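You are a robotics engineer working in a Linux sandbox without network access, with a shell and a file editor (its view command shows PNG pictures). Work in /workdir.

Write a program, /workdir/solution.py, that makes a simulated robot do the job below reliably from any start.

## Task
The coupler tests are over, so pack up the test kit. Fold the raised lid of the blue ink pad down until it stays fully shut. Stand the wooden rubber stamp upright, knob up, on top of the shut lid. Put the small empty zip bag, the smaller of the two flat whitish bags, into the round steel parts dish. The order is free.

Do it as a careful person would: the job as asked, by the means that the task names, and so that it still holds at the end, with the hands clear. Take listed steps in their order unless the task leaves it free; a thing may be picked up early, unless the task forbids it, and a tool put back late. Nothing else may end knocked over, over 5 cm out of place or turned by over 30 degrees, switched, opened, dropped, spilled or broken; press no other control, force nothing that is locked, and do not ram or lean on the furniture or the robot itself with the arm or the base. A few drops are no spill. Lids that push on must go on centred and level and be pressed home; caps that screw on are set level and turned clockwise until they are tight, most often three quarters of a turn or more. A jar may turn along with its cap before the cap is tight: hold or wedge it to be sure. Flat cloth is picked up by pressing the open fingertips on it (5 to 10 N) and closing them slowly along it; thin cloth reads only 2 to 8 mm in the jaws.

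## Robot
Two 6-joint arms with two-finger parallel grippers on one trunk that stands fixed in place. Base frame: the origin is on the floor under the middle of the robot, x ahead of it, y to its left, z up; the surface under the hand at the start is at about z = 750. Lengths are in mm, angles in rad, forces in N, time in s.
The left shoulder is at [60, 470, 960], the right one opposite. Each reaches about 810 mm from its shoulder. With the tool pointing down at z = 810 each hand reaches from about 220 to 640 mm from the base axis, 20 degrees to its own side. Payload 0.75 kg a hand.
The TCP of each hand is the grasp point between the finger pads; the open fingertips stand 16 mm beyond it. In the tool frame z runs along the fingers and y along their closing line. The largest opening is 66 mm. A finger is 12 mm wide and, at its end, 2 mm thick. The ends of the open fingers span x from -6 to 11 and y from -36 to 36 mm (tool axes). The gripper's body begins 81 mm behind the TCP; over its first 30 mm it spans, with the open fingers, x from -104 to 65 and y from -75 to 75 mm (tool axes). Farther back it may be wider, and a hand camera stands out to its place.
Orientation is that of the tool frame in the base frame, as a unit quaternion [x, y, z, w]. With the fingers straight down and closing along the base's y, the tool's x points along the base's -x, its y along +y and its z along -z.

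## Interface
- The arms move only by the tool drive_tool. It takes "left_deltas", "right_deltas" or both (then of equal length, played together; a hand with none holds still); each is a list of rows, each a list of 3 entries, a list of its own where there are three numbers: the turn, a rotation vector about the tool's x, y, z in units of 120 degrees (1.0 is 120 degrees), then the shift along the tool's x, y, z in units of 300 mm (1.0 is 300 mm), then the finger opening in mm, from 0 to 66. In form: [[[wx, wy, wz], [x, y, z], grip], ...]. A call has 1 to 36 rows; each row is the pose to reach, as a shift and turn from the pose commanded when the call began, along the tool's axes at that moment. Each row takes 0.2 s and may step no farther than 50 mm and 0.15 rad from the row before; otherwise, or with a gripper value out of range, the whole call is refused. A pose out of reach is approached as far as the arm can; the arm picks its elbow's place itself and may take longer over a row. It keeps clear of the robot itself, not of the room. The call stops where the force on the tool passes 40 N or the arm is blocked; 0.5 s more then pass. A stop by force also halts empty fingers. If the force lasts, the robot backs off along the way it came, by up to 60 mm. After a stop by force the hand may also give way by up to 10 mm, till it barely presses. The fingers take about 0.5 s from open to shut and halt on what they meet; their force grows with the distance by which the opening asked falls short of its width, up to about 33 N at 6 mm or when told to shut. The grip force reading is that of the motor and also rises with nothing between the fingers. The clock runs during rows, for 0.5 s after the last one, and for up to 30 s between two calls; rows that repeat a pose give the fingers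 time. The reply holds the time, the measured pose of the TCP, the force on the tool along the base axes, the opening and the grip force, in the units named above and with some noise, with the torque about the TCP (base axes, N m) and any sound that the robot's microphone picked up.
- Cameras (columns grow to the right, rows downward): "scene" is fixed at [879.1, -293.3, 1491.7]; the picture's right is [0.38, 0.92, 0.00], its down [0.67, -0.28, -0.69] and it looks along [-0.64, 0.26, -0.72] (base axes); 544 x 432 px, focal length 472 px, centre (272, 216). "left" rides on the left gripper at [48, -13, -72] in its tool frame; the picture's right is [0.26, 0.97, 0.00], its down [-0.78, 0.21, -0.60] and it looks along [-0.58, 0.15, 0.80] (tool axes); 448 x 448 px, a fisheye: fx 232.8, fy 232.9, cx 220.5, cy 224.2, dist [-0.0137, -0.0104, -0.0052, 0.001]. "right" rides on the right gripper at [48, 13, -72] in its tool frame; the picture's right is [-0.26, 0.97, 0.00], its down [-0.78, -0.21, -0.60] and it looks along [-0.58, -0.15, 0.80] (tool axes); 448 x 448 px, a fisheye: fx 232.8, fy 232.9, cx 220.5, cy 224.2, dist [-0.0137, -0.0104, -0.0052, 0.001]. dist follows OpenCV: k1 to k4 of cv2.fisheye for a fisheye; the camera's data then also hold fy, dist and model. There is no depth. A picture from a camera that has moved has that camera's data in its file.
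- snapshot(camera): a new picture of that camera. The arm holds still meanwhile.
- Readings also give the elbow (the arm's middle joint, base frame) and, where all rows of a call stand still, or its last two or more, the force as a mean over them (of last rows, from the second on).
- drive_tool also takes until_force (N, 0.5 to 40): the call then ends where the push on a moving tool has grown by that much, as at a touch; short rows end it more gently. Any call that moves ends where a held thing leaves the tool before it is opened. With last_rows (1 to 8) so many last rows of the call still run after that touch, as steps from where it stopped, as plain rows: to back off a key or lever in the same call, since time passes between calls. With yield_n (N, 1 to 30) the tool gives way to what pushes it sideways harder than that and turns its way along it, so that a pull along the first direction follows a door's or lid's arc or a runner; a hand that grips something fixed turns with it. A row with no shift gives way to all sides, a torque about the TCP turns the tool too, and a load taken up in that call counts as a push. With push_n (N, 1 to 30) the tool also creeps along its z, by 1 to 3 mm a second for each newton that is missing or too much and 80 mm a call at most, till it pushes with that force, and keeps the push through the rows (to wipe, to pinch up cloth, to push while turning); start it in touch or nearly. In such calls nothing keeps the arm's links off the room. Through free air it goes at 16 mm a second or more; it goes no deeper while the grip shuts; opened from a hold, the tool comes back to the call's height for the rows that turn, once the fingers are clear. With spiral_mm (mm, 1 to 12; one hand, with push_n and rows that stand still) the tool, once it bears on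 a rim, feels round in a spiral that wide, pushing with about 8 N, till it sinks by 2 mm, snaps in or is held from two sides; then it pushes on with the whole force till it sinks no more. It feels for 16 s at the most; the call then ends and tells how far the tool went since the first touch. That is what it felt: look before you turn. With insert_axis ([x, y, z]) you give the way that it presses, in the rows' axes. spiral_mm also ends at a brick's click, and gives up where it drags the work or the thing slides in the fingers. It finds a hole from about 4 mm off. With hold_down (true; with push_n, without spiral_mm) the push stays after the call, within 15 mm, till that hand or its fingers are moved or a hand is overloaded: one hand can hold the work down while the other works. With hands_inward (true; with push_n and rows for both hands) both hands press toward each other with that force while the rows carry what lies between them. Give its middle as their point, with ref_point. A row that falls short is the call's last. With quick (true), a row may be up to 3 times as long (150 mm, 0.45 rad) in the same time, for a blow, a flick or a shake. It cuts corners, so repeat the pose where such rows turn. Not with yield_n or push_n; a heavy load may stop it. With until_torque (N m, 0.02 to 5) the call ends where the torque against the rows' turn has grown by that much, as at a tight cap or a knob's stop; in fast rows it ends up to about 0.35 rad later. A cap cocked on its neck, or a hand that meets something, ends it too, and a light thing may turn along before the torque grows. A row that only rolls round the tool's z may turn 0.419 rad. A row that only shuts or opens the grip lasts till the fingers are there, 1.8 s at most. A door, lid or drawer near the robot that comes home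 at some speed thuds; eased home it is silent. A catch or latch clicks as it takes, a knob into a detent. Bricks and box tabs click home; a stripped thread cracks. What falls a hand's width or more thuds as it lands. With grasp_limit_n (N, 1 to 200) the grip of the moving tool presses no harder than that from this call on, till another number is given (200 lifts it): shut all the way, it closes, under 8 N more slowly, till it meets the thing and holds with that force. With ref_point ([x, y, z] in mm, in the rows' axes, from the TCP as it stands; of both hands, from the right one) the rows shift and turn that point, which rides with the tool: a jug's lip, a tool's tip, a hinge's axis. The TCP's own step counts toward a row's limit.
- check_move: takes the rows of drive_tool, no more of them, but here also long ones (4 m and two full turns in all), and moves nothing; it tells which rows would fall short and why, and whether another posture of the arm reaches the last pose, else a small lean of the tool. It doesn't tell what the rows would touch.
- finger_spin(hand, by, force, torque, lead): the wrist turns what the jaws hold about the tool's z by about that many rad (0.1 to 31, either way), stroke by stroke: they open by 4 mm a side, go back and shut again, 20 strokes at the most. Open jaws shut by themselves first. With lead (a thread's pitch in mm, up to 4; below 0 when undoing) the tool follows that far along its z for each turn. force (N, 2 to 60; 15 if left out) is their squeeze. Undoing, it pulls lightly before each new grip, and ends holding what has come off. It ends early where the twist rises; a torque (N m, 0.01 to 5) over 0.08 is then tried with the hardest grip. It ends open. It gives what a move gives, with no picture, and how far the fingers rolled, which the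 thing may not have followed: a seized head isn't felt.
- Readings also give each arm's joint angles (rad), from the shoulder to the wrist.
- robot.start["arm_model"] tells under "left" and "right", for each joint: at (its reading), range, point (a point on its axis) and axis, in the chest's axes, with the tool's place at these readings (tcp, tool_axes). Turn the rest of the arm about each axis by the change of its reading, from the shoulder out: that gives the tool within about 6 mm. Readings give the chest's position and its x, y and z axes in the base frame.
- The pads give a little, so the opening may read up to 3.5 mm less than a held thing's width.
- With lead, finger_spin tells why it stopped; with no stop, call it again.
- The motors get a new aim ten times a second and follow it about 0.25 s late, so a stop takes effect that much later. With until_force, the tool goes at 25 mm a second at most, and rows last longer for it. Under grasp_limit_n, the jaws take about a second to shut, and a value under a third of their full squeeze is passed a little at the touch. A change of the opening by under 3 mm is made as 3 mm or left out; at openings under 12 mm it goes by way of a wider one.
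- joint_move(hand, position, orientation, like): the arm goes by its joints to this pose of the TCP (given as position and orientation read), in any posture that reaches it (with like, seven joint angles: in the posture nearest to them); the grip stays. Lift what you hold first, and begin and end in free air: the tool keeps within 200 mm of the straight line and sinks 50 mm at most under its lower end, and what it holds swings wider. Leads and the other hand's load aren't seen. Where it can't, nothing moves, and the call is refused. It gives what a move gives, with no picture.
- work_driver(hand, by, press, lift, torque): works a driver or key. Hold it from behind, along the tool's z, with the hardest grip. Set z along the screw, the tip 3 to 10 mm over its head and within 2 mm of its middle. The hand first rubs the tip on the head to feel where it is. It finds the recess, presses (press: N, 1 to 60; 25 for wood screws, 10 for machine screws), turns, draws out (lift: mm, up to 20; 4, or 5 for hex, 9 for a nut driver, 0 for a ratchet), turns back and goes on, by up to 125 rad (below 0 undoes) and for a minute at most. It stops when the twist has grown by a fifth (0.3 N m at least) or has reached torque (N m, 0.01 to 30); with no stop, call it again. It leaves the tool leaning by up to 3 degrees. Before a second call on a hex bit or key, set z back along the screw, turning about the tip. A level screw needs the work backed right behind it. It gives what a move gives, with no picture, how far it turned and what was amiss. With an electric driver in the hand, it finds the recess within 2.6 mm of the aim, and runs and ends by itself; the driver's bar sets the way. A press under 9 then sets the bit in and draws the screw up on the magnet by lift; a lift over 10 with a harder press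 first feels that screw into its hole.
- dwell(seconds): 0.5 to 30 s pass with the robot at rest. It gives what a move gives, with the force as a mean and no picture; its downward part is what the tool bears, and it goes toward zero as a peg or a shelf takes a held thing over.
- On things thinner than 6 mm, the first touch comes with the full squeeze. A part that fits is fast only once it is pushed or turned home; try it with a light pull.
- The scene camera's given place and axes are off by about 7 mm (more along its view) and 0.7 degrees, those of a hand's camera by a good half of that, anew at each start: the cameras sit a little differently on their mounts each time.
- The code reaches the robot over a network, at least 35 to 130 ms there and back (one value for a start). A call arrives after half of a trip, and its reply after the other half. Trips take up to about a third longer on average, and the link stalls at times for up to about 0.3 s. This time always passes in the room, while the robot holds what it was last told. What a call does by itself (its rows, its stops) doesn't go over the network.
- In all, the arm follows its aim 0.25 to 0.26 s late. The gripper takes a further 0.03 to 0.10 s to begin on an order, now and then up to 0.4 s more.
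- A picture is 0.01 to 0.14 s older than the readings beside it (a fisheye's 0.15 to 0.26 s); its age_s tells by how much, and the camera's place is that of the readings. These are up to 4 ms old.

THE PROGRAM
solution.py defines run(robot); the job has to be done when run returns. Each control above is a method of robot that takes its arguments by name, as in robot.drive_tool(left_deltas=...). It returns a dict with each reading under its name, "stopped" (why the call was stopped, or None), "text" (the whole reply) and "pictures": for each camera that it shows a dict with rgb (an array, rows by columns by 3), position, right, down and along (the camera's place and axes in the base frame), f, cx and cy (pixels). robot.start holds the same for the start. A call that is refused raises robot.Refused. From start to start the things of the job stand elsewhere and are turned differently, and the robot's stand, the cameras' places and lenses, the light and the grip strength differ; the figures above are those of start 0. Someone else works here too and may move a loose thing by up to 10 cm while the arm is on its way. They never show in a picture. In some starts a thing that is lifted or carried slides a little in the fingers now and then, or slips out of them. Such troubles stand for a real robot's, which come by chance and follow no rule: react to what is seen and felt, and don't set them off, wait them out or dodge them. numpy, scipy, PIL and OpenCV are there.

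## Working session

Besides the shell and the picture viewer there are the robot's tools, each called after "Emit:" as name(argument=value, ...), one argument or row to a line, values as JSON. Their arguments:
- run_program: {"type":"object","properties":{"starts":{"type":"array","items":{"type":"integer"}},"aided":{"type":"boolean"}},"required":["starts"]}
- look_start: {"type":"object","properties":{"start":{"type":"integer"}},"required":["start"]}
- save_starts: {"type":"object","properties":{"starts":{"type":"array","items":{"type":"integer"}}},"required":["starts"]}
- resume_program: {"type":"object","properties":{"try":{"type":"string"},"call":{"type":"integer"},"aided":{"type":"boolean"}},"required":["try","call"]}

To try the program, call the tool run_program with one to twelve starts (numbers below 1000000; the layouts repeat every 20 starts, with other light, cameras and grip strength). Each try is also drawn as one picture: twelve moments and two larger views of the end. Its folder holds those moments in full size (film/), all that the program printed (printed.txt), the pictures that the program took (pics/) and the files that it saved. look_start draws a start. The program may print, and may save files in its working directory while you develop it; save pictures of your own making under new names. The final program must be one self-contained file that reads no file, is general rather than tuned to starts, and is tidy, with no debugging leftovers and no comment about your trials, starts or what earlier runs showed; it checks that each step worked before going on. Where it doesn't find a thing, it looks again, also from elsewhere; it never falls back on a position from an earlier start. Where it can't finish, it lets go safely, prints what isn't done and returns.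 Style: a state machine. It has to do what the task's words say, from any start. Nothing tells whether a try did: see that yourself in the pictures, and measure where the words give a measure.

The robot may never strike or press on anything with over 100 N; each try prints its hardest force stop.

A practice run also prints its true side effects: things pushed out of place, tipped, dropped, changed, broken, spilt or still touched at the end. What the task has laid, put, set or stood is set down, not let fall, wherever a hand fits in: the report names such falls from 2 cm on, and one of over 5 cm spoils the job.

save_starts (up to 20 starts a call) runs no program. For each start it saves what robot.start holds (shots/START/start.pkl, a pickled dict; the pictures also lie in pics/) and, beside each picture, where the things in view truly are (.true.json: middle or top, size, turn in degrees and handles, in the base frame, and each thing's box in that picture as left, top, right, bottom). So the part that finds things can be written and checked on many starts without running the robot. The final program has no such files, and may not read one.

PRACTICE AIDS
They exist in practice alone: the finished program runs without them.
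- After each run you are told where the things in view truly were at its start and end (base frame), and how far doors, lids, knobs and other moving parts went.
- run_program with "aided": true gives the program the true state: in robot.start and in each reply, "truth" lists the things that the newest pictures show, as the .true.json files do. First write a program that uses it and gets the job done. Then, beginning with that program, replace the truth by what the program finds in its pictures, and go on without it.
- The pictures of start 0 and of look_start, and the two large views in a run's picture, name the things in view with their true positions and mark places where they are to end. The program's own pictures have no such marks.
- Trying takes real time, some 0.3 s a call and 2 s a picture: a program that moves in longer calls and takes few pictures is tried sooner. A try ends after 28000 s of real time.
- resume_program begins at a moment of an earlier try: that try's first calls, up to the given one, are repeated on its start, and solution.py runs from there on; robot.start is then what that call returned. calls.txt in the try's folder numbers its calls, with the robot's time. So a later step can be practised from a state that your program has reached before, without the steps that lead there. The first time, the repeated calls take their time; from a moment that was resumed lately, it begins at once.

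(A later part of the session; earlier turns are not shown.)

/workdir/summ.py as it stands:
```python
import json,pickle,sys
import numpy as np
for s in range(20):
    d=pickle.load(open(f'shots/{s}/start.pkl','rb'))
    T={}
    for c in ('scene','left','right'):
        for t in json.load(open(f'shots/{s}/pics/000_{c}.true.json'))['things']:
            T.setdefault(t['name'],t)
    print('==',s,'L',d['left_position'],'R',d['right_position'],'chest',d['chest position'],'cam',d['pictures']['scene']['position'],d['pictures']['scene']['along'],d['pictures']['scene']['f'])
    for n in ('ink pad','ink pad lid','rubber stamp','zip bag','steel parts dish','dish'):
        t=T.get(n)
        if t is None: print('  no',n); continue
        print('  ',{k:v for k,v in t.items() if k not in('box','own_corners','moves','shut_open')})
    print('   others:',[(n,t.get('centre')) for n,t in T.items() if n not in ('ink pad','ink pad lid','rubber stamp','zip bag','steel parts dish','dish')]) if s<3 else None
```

View /tmp/m0.png

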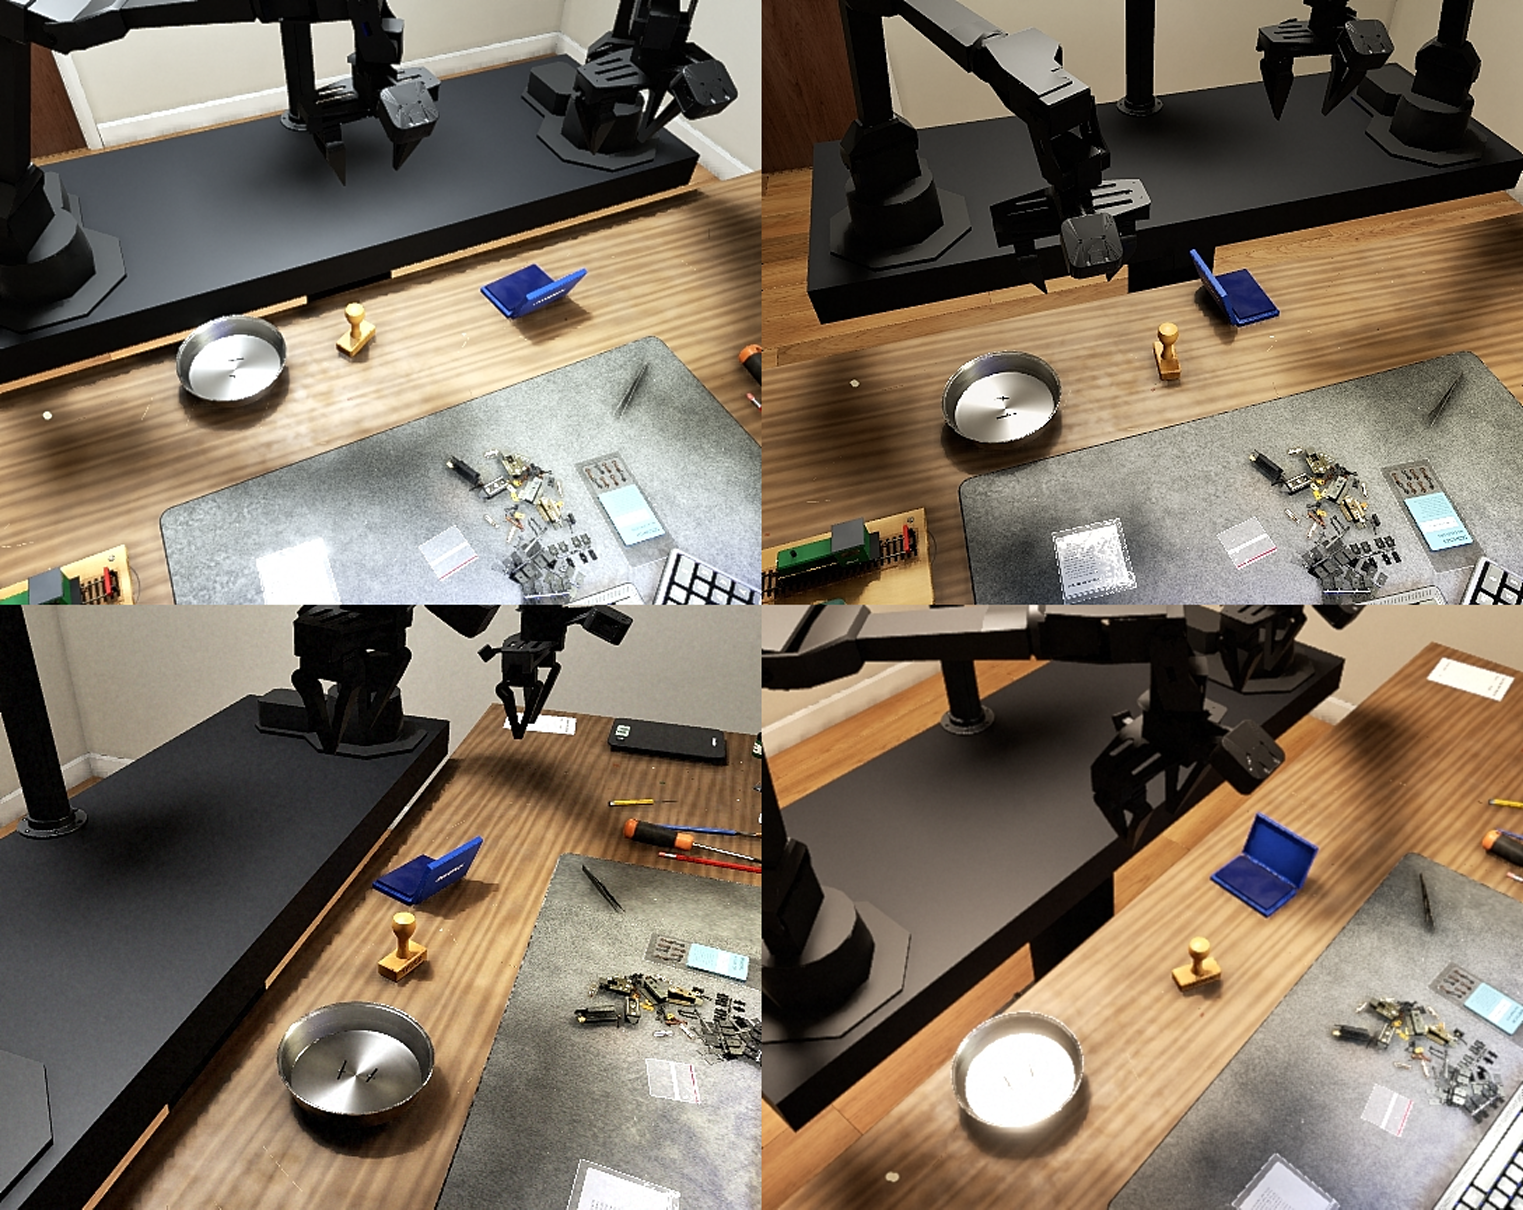

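View /tmp/m4.png

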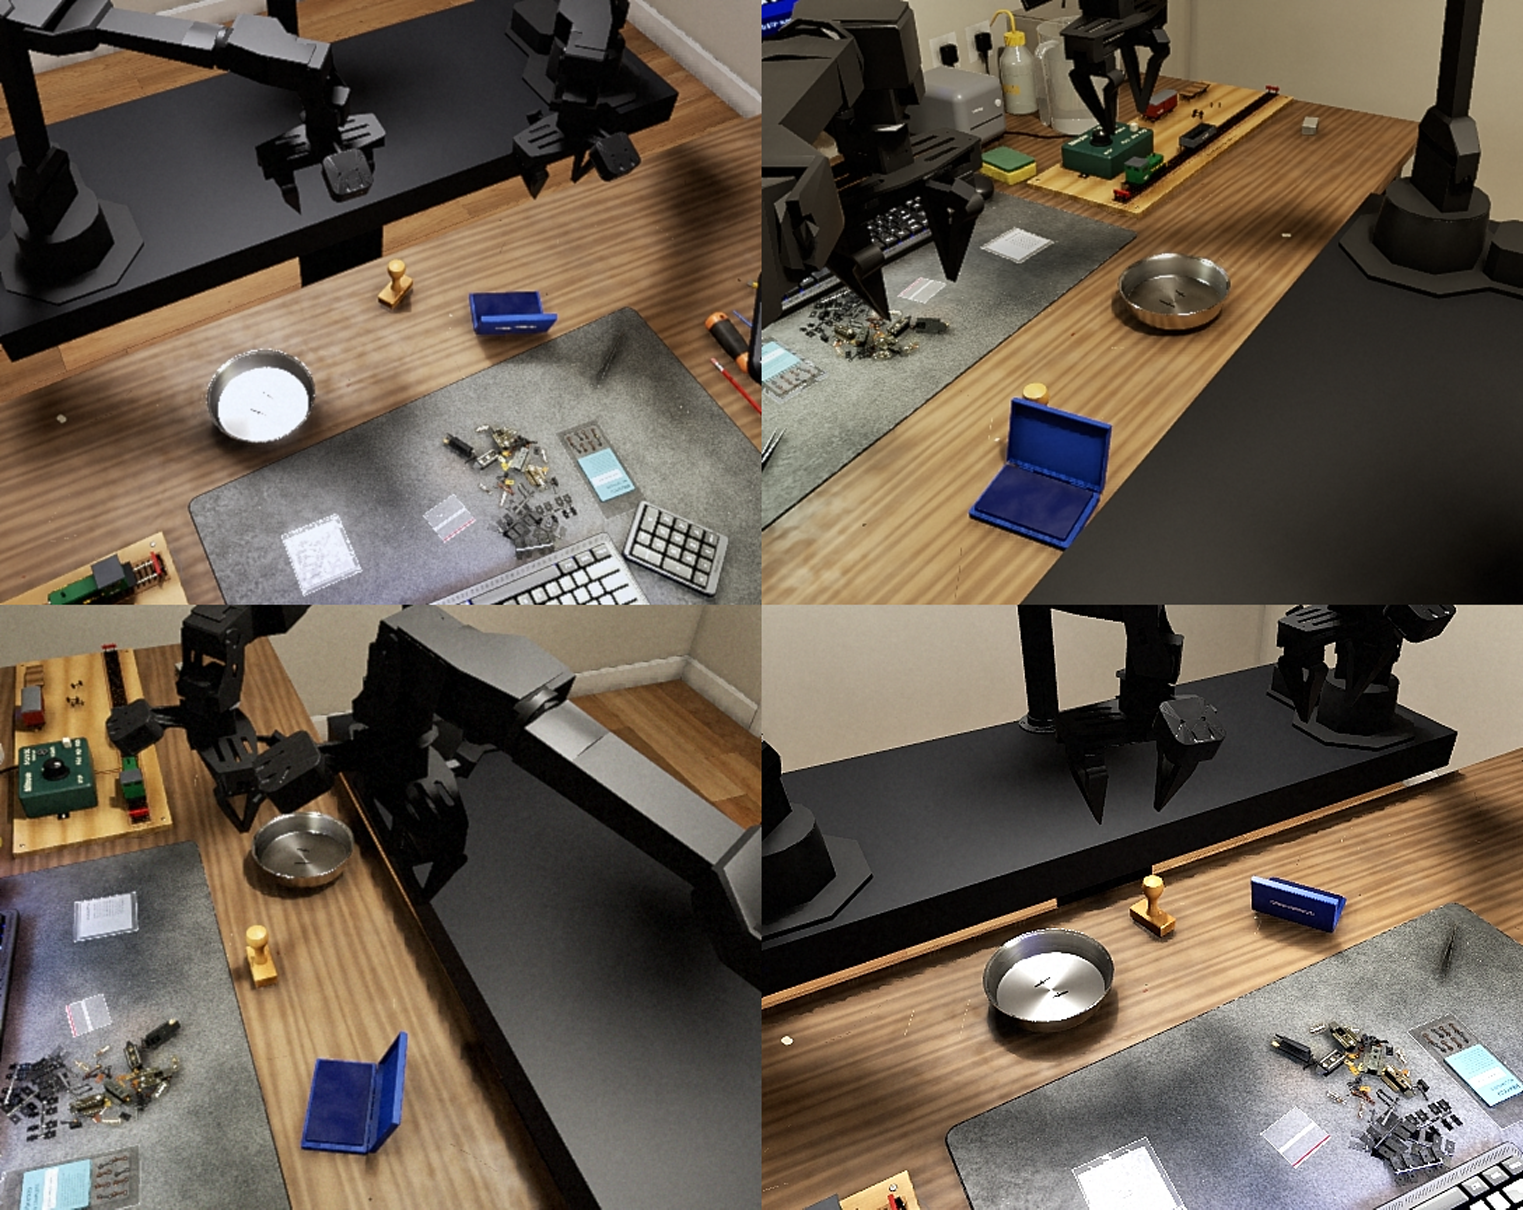

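View /tmp/m8.png

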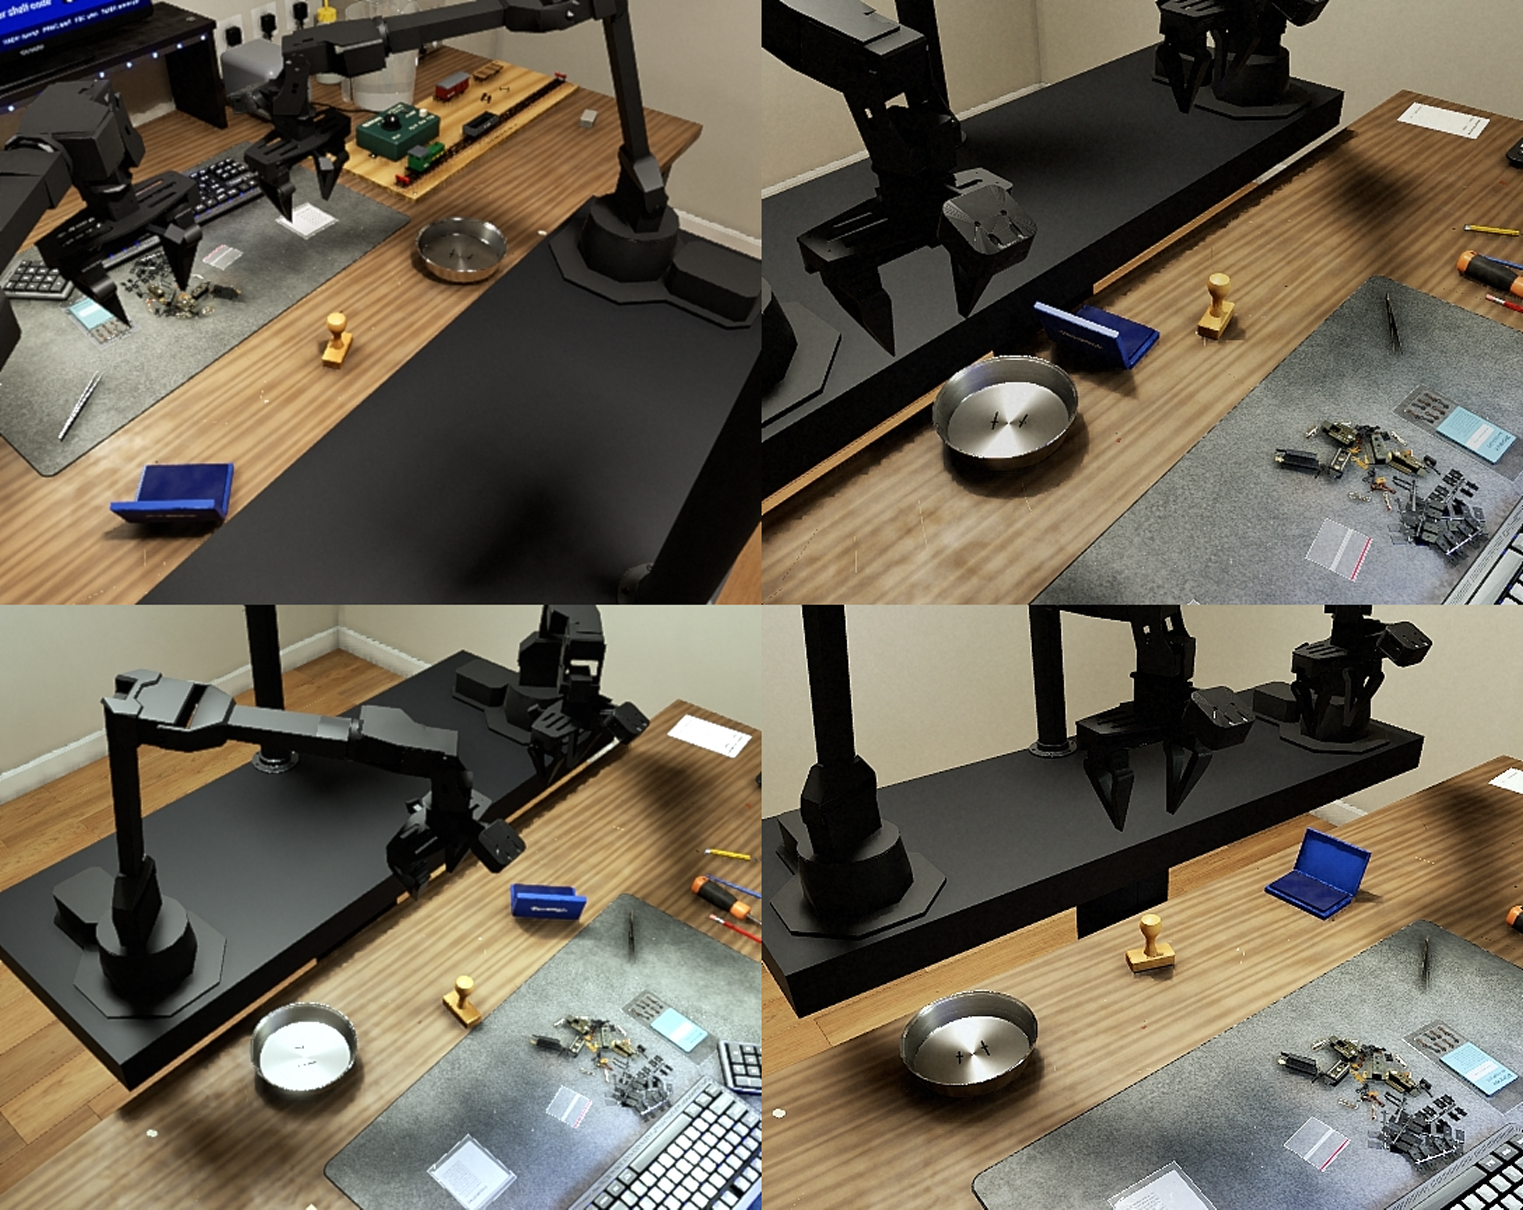

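View /tmp/m12.png

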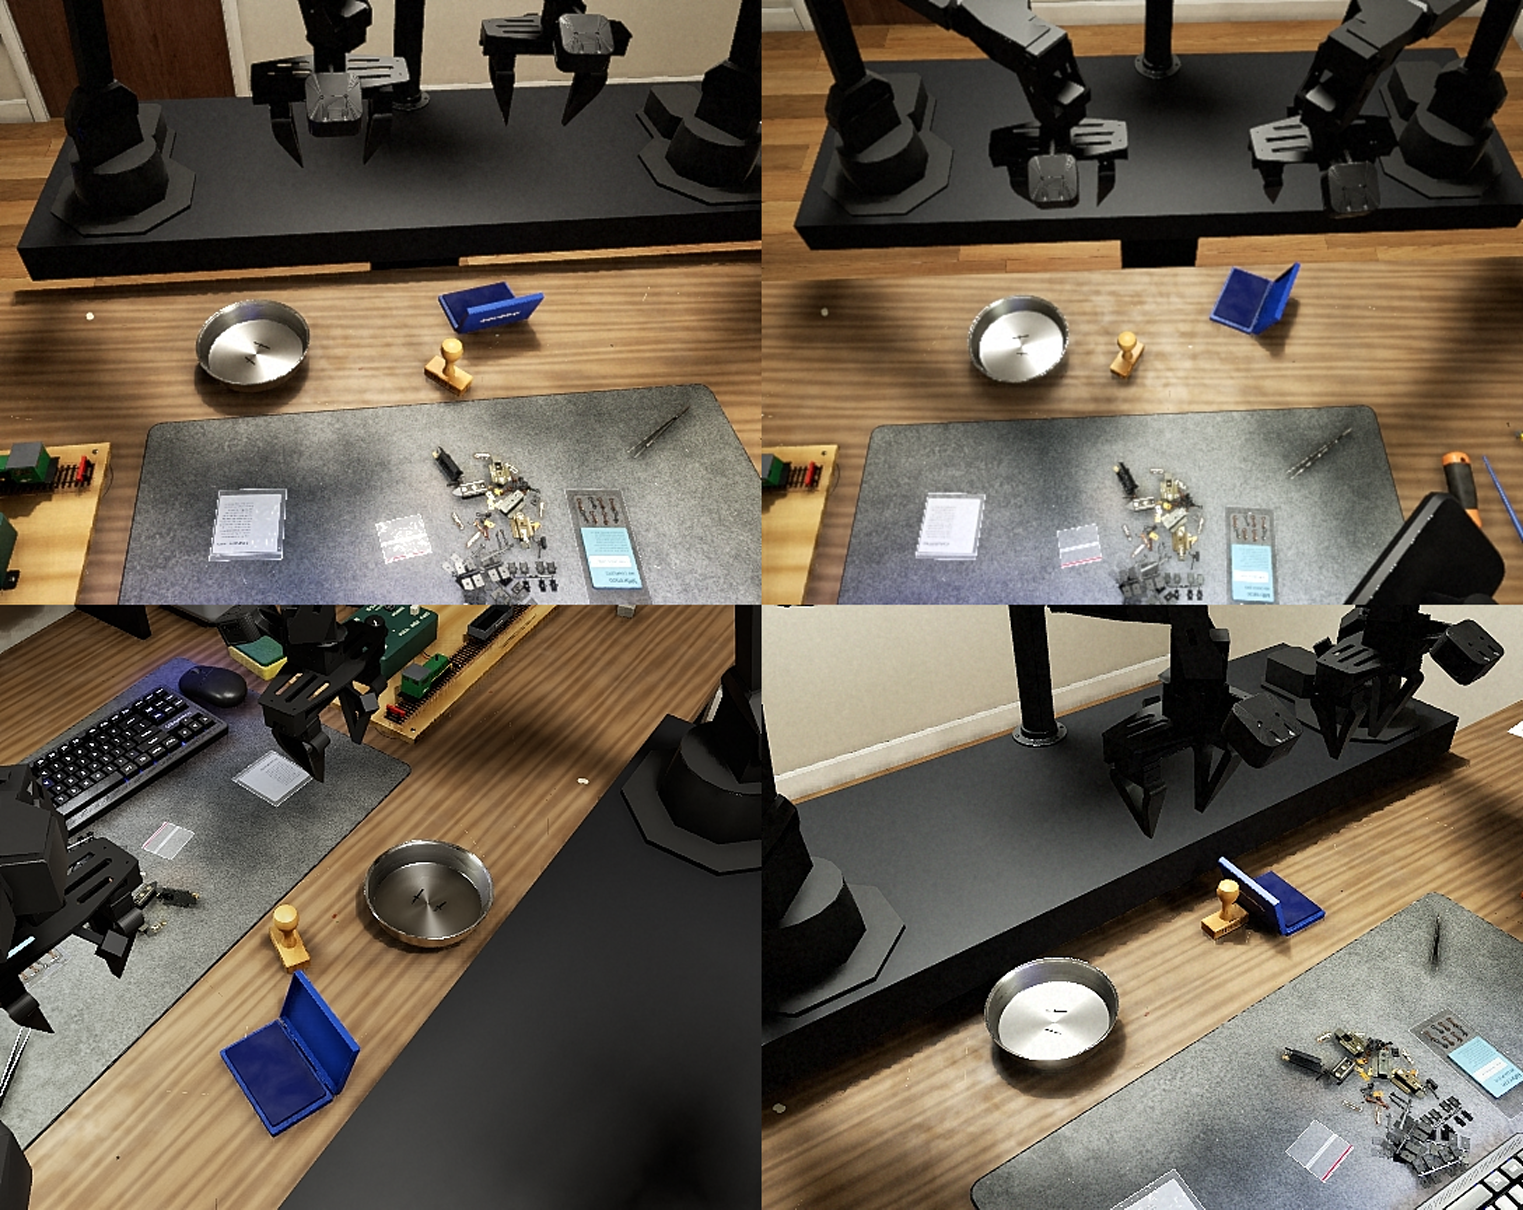

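View /tmp/m16.png

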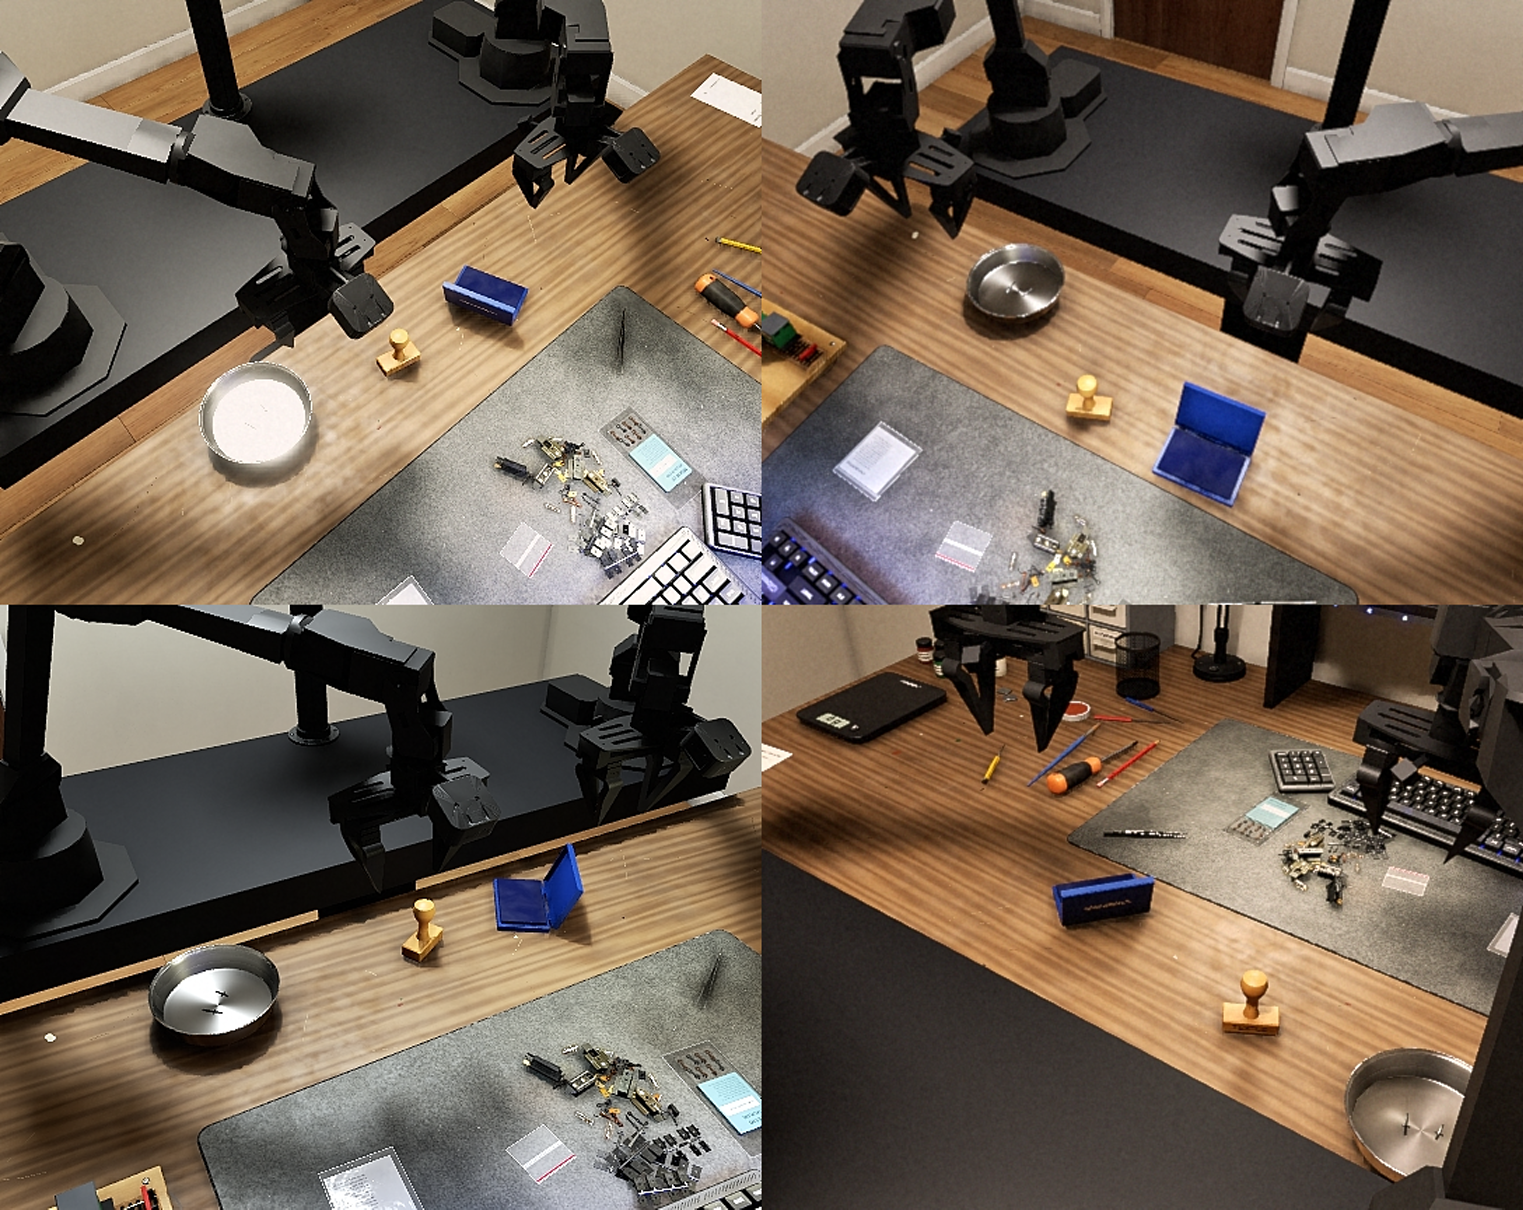

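```bash
cd /workdir; cat > solution.py <<'E'
import numpy as np, os, sys, time, pickle
from scipy.spatial.transform import Rotation as Rot

def run(robot):
    print(os.getcwd(), sys.version, os.path.exists('/workdir/summ.py'), dir(robot))
    print(robot.start.keys())
    r = robot.drive_tool(right_deltas=[[[0,0,0],[0,0,k*25/300],66] for k in range(1,5)])
    print(r.keys(), r['pictures'].keys()); print(r['text'])
    r = robot.dwell(seconds=1); print(r['text'])
    r = robot.drive_tool(right_deltas=[[[0,0,0],[-k*25/300,0,0],66] for k in range(1,5)])
    print(r['text'])
    r = robot.snapshot(camera='right'); print(r.keys(), r['text'])
    r = robot.check_move(right_deltas=[[[0,0,0],[-k*100/300,0,0],66] for k in range(1,5)]); print(r)
    r = robot.drive_tool(right_deltas=[[[0,0,0],[0,0,0],0]]*3); print(r['text'])
    r = robot.snapshot(camera='right')
    r = robot.snapshot(camera='scene')
E
```

```text
(no output)
```

Emit:
run_program(
  starts=[0],
  aided=true,
)

```text
start 0: the program ran to its end; ended at 6 s after 8 calls; force stops 0; side effects: none; picture: runs/002_start0/film.png
truly, at the start (base frame, mm): ink pad lid middle [336.0, 201.0, 790.0], turned to 110.5 degrees (shut 0.0, open 178.0); rubber stamp middle [278.0, -85.0, 788.0], turned -59.0 degrees; ink pad middle [281.0, 193.0, 757.0], turned -82.0 degrees; zip bag middle [613.0, -102.0, 754.0], its own corners [[586.0, -79.0, 753.0], [594.0, -131.0, 754.0], [639.0, -124.0, 754.0], [632.0, -73.0, 753.0]], 100% lying open; dish top [267.0, -262.0, 764.0], turned -137.0 degrees; tweezers middle [503.0, 234.0, 757.0], turned -58.0 degrees; tweezers leg middle [505.0, 239.0, 757.0], turned to -0.0 degrees (shut 0.0, open 5.0); steel parts dish middle [267.0, -262.0, 771.0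], turned -137.0 degrees; black height gauge middle [529.0, -39.0, 763.0], turned -154.0 degrees; scratched height gauge middle [545.0, 19.0, 759.0], turned 180.0 degrees; studded height gauge middle [566.0, -16.0, 759.0], turned -82.0 degrees; cross screwdriver middle [620.0, 410.0, 765.0], turned -4.0 degrees; grey height gauge middle [586.0, 26.0, 760.0], turned -53.0 degrees; desk lamp head middle [766.0, 179.0, 1170.0], turned to -0.0 degrees (shut -25.0, open 50.0); blister pack middle [643.0, 119.0, 756.0], turned -96.0 degrees
truly, at the end (base frame, mm): ink pad lid middle [336.0, 201.0, 790.0], turned to 110.5 degrees (shut 0.0, open 178.0); rubber stamp middle [278.0, -85.0, 788.0], turned -59.0 degrees; ink pad middle [281.0, 193.0, 757.0], turned -82.0 degrees; zip bag middle [613.0, -102.0, 754.0], its own corners [[586.0, -79.0, 753.0], [594.0, -131.0, 754.0], [639.0, -124.0, 754.0], [632.0, -73.0, 753.0]], 100% lying open; dish top [267.0, -262.0, 764.0], turned -137.0 degrees; black height gauge middle [529.0, -39.0, 763.0], turned -154.0 degrees; scratched height gauge middle [545.0, 19.0, 759.0], turned 180.0 degrees; studded height gauge middle [566.0, -16.0, 759.0], turned -82.0 degrees; sprue offcut middle [282.0, -264.0, 765.0], turned -117.0 degrees; grey height gauge middle [586.0, 26.0, 760.0], turned -53.0 degrees; steel parts dish middle [267.0, -262.0, 771.0], turned -137.0 degrees; sprue offcut middle [253.0, -259.0, 765.0], turned -102.0 degrees; brown height gauge middle [620.0, 29.0, 761.0], turned 0.0 degrees; coupler sprue middle [632.0, -6.0, 756.0], turned -65.0 degrees; tweezers middle [503.0, 234.0, 757.0], turned -58.0 degrees; tweezers leg middle [505.0, 239.0, 757.0], turned to -0.0 degrees (shut 0.0, open 5.0)
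truly, parts that move: ink pad lid turns from 0 (shut) to 178 (open) degrees: 110.5 at the start, 110.5 to 110.5 on the way, 110.5 at the end; tweezers leg turns from 0 (shut) to 5 (open) degrees: -0 at the start, -0 to -0 on the way, -0 at the end; desk lamp head turns from -25 (shut) to 50 (open) degrees: -0 at the start, -0 to -0 on the way, -0 at the end
, {'name': 'black height gauge', 'centre': [529.0, -39.0, 763.0], 'size': [44.0, 20.0, 20.0], 'yaw': -154.0, 'tilt': 0, 'foot_top_z': [753.0, 773.0]}, {'name': 'scratched height gauge', 'centre': [545.0, 19.0, 759.0], 'size': [37.0, 22.0, 13.0], 'yaw': 180.0, 'tilt': 0, 'foot_top_z': [753.0, 766.0]}, {'name': 'studded height gauge', 'centre': [566.0, -16.0, 759.0], 'size': [48.0, 16.0, 12.0], 'yaw': -82.0, 'tilt': 0, 'foot_top_z': [753.0, 765.0]}, {'name': 'sprue offcut', 'centre': [282.0, -264.0, 765.0], 'size': [18.0, 7.0, 2.0], 'yaw': -117.0, 'tilt': 0, 'foot_top_z': [764.0, 766.0]}, {'name': 'grey height gauge', 'centre': [586.0, 26.0, 760.0], 'size': [38.0, 21.0, 13.0], 'yaw': -53.0, 'tilt': 6, 'foot_top_z': [753.0, 768.0]}, {'name': 'steel parts dish', 'centre': [267.0, -262.0, 771.0], 'size': [150.0, 146.0, 42.0], 'yaw': -137.0, 'tilt': 0, 'foot_top_z': [750.0, 792.0]}, {'name': 'sprue offcut', 'centre': [253.0, -259.0, 765.0], 'size': [24.0, 7.0, 2.0], 'yaw': -102.0, 'tilt': 0, 'foot_top_z': [764.0, 766.0]}, {'name': 'brown height gauge', 'centre': [620.0, 29.0, 761.0], 'size': [37.0, 22.0, 13.0], 'yaw': 0.0, 'tilt': 7, 'foot_top_z': [753.0, 769.0]}, {'name': 'coupler sprue', 'centre': [632.0, -6.0, 756.0], 'size': [44.0, 24.0, 4.0], 'yaw': -65.0, 'tilt': 6, 'foot_top_z': [751.0, 761.0]}, {'name': 'tweezers', 'centre': [503.0, 234.0, 757.0], 'size': [120.0, 6.0, 9.0], 'yaw': -58.0, 'tilt': 0, 'foot_top_z': [753.0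, 762.0]}, {'name': 'tweezers leg', 'centre': [505.0, 239.0, 757.0], 'moves': 'turns', 'axis': [0.0, 0.0, -1.0], 'pivot': [481.0, 274.0, 757.0], 'now': -0.0, 'shut_open': [0.0, 5.0]}], 'pictures': {}}
time_s: 5.9
left_position: [349.1, 230.5, 1059.5]
left_orientation: [0.001, 1.0, 0.003, -0.004]
left_ft_force: [-0.2, 1.0, -0.8]
left_mean force: [-0.67, 0.13, -0.77]
left_moment: [0.03, -0.14, 0.03]
left_finger_gap: 66.1
left_gripper_force: 0.0
left_joint angles: [0.691, 0.061, 0.0, 1.499, 0.002, 1.593, 0.689]
left_elbow: [119.9, 421.0, 1256.0]
right_position: [382.6, -61.9, 955.9]
right_orientation: [0.0, 1.0, -0.001, -0.001]
right_ft_force: [-7.4, -8.9, -0.8]
right_mean force: [-14.41, -18.03, -5.06]
right_moment: [0.05, 0.08, 0.0]
right_finger_gap: 0.0
right_gripper_force: 22.7
right_joint angles: [0.902, 0.611, 0.0, 1.012, 0.0, 1.522, 0.901]
right_elbow: [197.1, -297.2, 1171.0]
right joints allow a turn about the tool's z of: [2.094, -3.84]
chest position: [-0.0, 0.0, 960.0]
chest axes: [[1.0, 0.0, 0.0], [0.0, 1.0, 0.0], [0.0, 0.0, 1.0]]
```

```bash
cd /workdir; ls -R runs | head -60; cat runs/002_start0/calls.txt; cut -c1-400 runs/002_start0/printed.txt | grep -v '^left_' | head -90
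```

```text
runs:
002_start0

runs/002_start0:
calls.txt
film
film.png
pics
printed.txt
solution.py

runs/002_start0/film:
00_0s.png
01_0s.png
02_6s.png
03_6s.png
04_6s.png
05_6s.png
06_6s.png
07_6s.png
08_6s.png
09_6s.png
10_6s.png
11_6s.png

runs/002_start0/pics:
000_left.json
000_left.png
000_right.json
000_right.png
000_scene.json
000_scene.png
004_right.json
004_right.png
008_right.json
008_right.png
009_scene.json
009_scene.png
1 1.4 s drive_tool
2 2.9 s dwell
3 4.2 s drive_tool
4 4.3 s snapshot
5 4.3 s check_move
6 5.9 s drive_tool
7 5.9 s snapshot
8 6.0 s snapshot
/workdir/runs/002_start0 3.13.15 (main, Aug  5 2026, 12:25:43) [GCC 15.3.0] True ['Refused', '__class__', '__delattr__', '__dict__', '__dir__', '__doc__', '__eq__', '__firstlineno__', '__format__', '__ge__', '__getattr__', '__getattribute__', '__getstate__', '__gt__', '__hash__', '__init__', '__init_subclass__', '__le__', '__lt__', '__module__', '__ne__', '__new__', '__reduce__', '__reduce_ex__', 
dict_keys(['stopped', 'text', 'time_s', 'left_position', 'left_orientation', 'left_ft_force', 'left_moment', 'left_finger_gap', 'left_gripper_force', 'left_joint angles', 'left_elbow', 'right_position', 'right_orientation', 'right_ft_force', 'right_moment', 'right_finger_gap', 'right_gripper_force', 'right_joint angles', 'right_elbow', 'chest position', 'chest axes', 'truth', 'pictures', 'arm_mode
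dict_keys(['stopped', 'text', 'time_s', 'left_position', 'left_orientation', 'left_ft_force', 'left_moment', 'left_finger_gap', 'left_gripper_force', 'left_joint angles', 'left_elbow', 'right_position', 'right_orientation', 'right_ft_force', 'right_moment', 'right_finger_gap', 'right_gripper_force', 'right_joint angles', 'right_elbow', "right joints allow a turn about the tool's z of", 'chest posi
time_s: 1.4
right_position: [283.0, -61.0, 961.2]
right_orientation: [0.0, 1.0, 0.002, 0.001]
right_ft_force: [3.5, 5.5, 6.3]
right_moment: [-0.23, 0.05, -0.05]
right_finger_gap: 66.1
right_gripper_force: 0.1
right_joint angles: [1.072, 0.393, 0.0, 1.356, 0.0, 1.388, 1.07]
right_elbow: [140.9, -321.0, 1214.0]
right joints allow a turn about the tool's z of: [1.92, -4.014]
chest position: [-0.0, 0.0, 960.0]
chest axes: [[1.0, 0.0, 0.0], [0.0, 1.0, 0.0], [0.0, 0.0, 1.0]]
time_s: 2.9
right_position: [283.0, -61.0, 960.3]
right_orientation: [0.0, 1.0, 0.002, 0.001]
right_ft_force: [1.8, 3.2, 4.8]
right_mean force: [1.93, 3.81, 5.75]
right_moment: [-0.29, 0.04, -0.01]
right_finger_gap: 66.1
right_gripper_force: 0.0
right_joint angles: [1.072, 0.393, 0.0, 1.358, 0.0, 1.386, 1.07]
right_elbow: [140.9, -321.0, 1214.0]
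chest position: [-0.0, 0.0, 960.0]
chest axes: [[1.0, 0.0, 0.0], [0.0, 1.0, 0.0], [0.0, 0.0, 1.0]]
time_s: 4.2
right_position: [381.2, -62.5, 955.8]
right_orientation: [0.0, 1.0, -0.001, -0.002]
right_ft_force: [-14.6, -20.0, -6.6]
right_moment: [0.16, -0.23, -0.01]
right_finger_gap: 66.1
right_gripper_force: 0.0
right_joint angles: [0.902, 0.607, 0.0, 1.019, 0.003, 1.518, 0.902]
right_elbow: [196.1, -297.1, 1171.9]
right joints allow a turn about the tool's z of: [2.094, -3.84]
chest position: [-0.0, 0.0, 960.0]
chest axes: [[1.0, 0.0, 0.0], [0.0, 1.0, 0.0], [0.0, 0.0, 1.0]]
dict_keys(['stopped', 'text', 'taken', 'truth', 'pictures']) taken
{'stopped': None, 'text': 'right hand would fall short: row 1, 2, 3, 4 (row 1: the arm is stretched; short by 22.0 mm and 0.0 rad; no clear posture reaches the last pose from here)', 'right hand would fall short': 'row 1, 2, 3, 4 (row 1: the arm is stretched; short by 22.0 mm and 0.0 rad; no clear posture reaches the last pose from here)', 'truth': [{'name': 'ink pad lid', 'centre': [336.0, 201.0,
time_s: 5.9
right_position: [382.6, -61.9, 955.9]
right_orientation: [0.0, 1.0, -0.001, -0.001]
right_ft_force: [-7.4, -8.9, -0.8]
right_mean force: [-14.41, -18.03, -5.06]
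right_moment: [0.05, 0.08, 0.0]
right_finger_gap: 0.0
right_gripper_force: 22.7
right_joint angles: [0.902, 0.611, 0.0, 1.012, 0.0, 1.522, 0.901]
right_elbow: [197.1, -297.2, 1171.0]
right joints allow a turn about the tool's z of: [2.094, -3.84]
chest position: [-0.0, 0.0, 960.0]
chest axes: [[1.0, 0.0, 0.0], [0.0, 1.0, 0.0], [0.0, 0.0, 1.0]]
```

```bash
cd /workdir; cat > mont.py <<'E'
import sys,cv2,numpy as np
def montage(files,out,cols=2,scale=1.0):
    ims=[cv2.imread(f) if isinstance(f,str) else f for f in files]
    h=max(i.shape[0] for i in ims); w=max(i.shape[1] for i in ims)
    rows=(len(ims)+cols-1)//cols
    m=np.zeros((rows*h,cols*w,3),np.uint8)
    for k,i in enumerate(ims):
        m[k//cols*h:k//cols*h+i.shape[0],k%cols*w:k%cols*w+i.shape[1]]=i
    cv2.imwrite(out,cv2.resize(m,None,fx=scale,fy=scale,interpolation=cv2.INTER_CUBIC if scale>1 else cv2.INTER_AREA))
if __name__=='__main__':
    montage(sys.argv[3:],'/tmp/m.png',int(sys.argv[1]),float(sys.argv[2]))
E
python3 mont.py 2 1.5 runs/002_start0/pics/004_right.png runs/002_start0/pics/008_right.png
```

```text
(no output)
```

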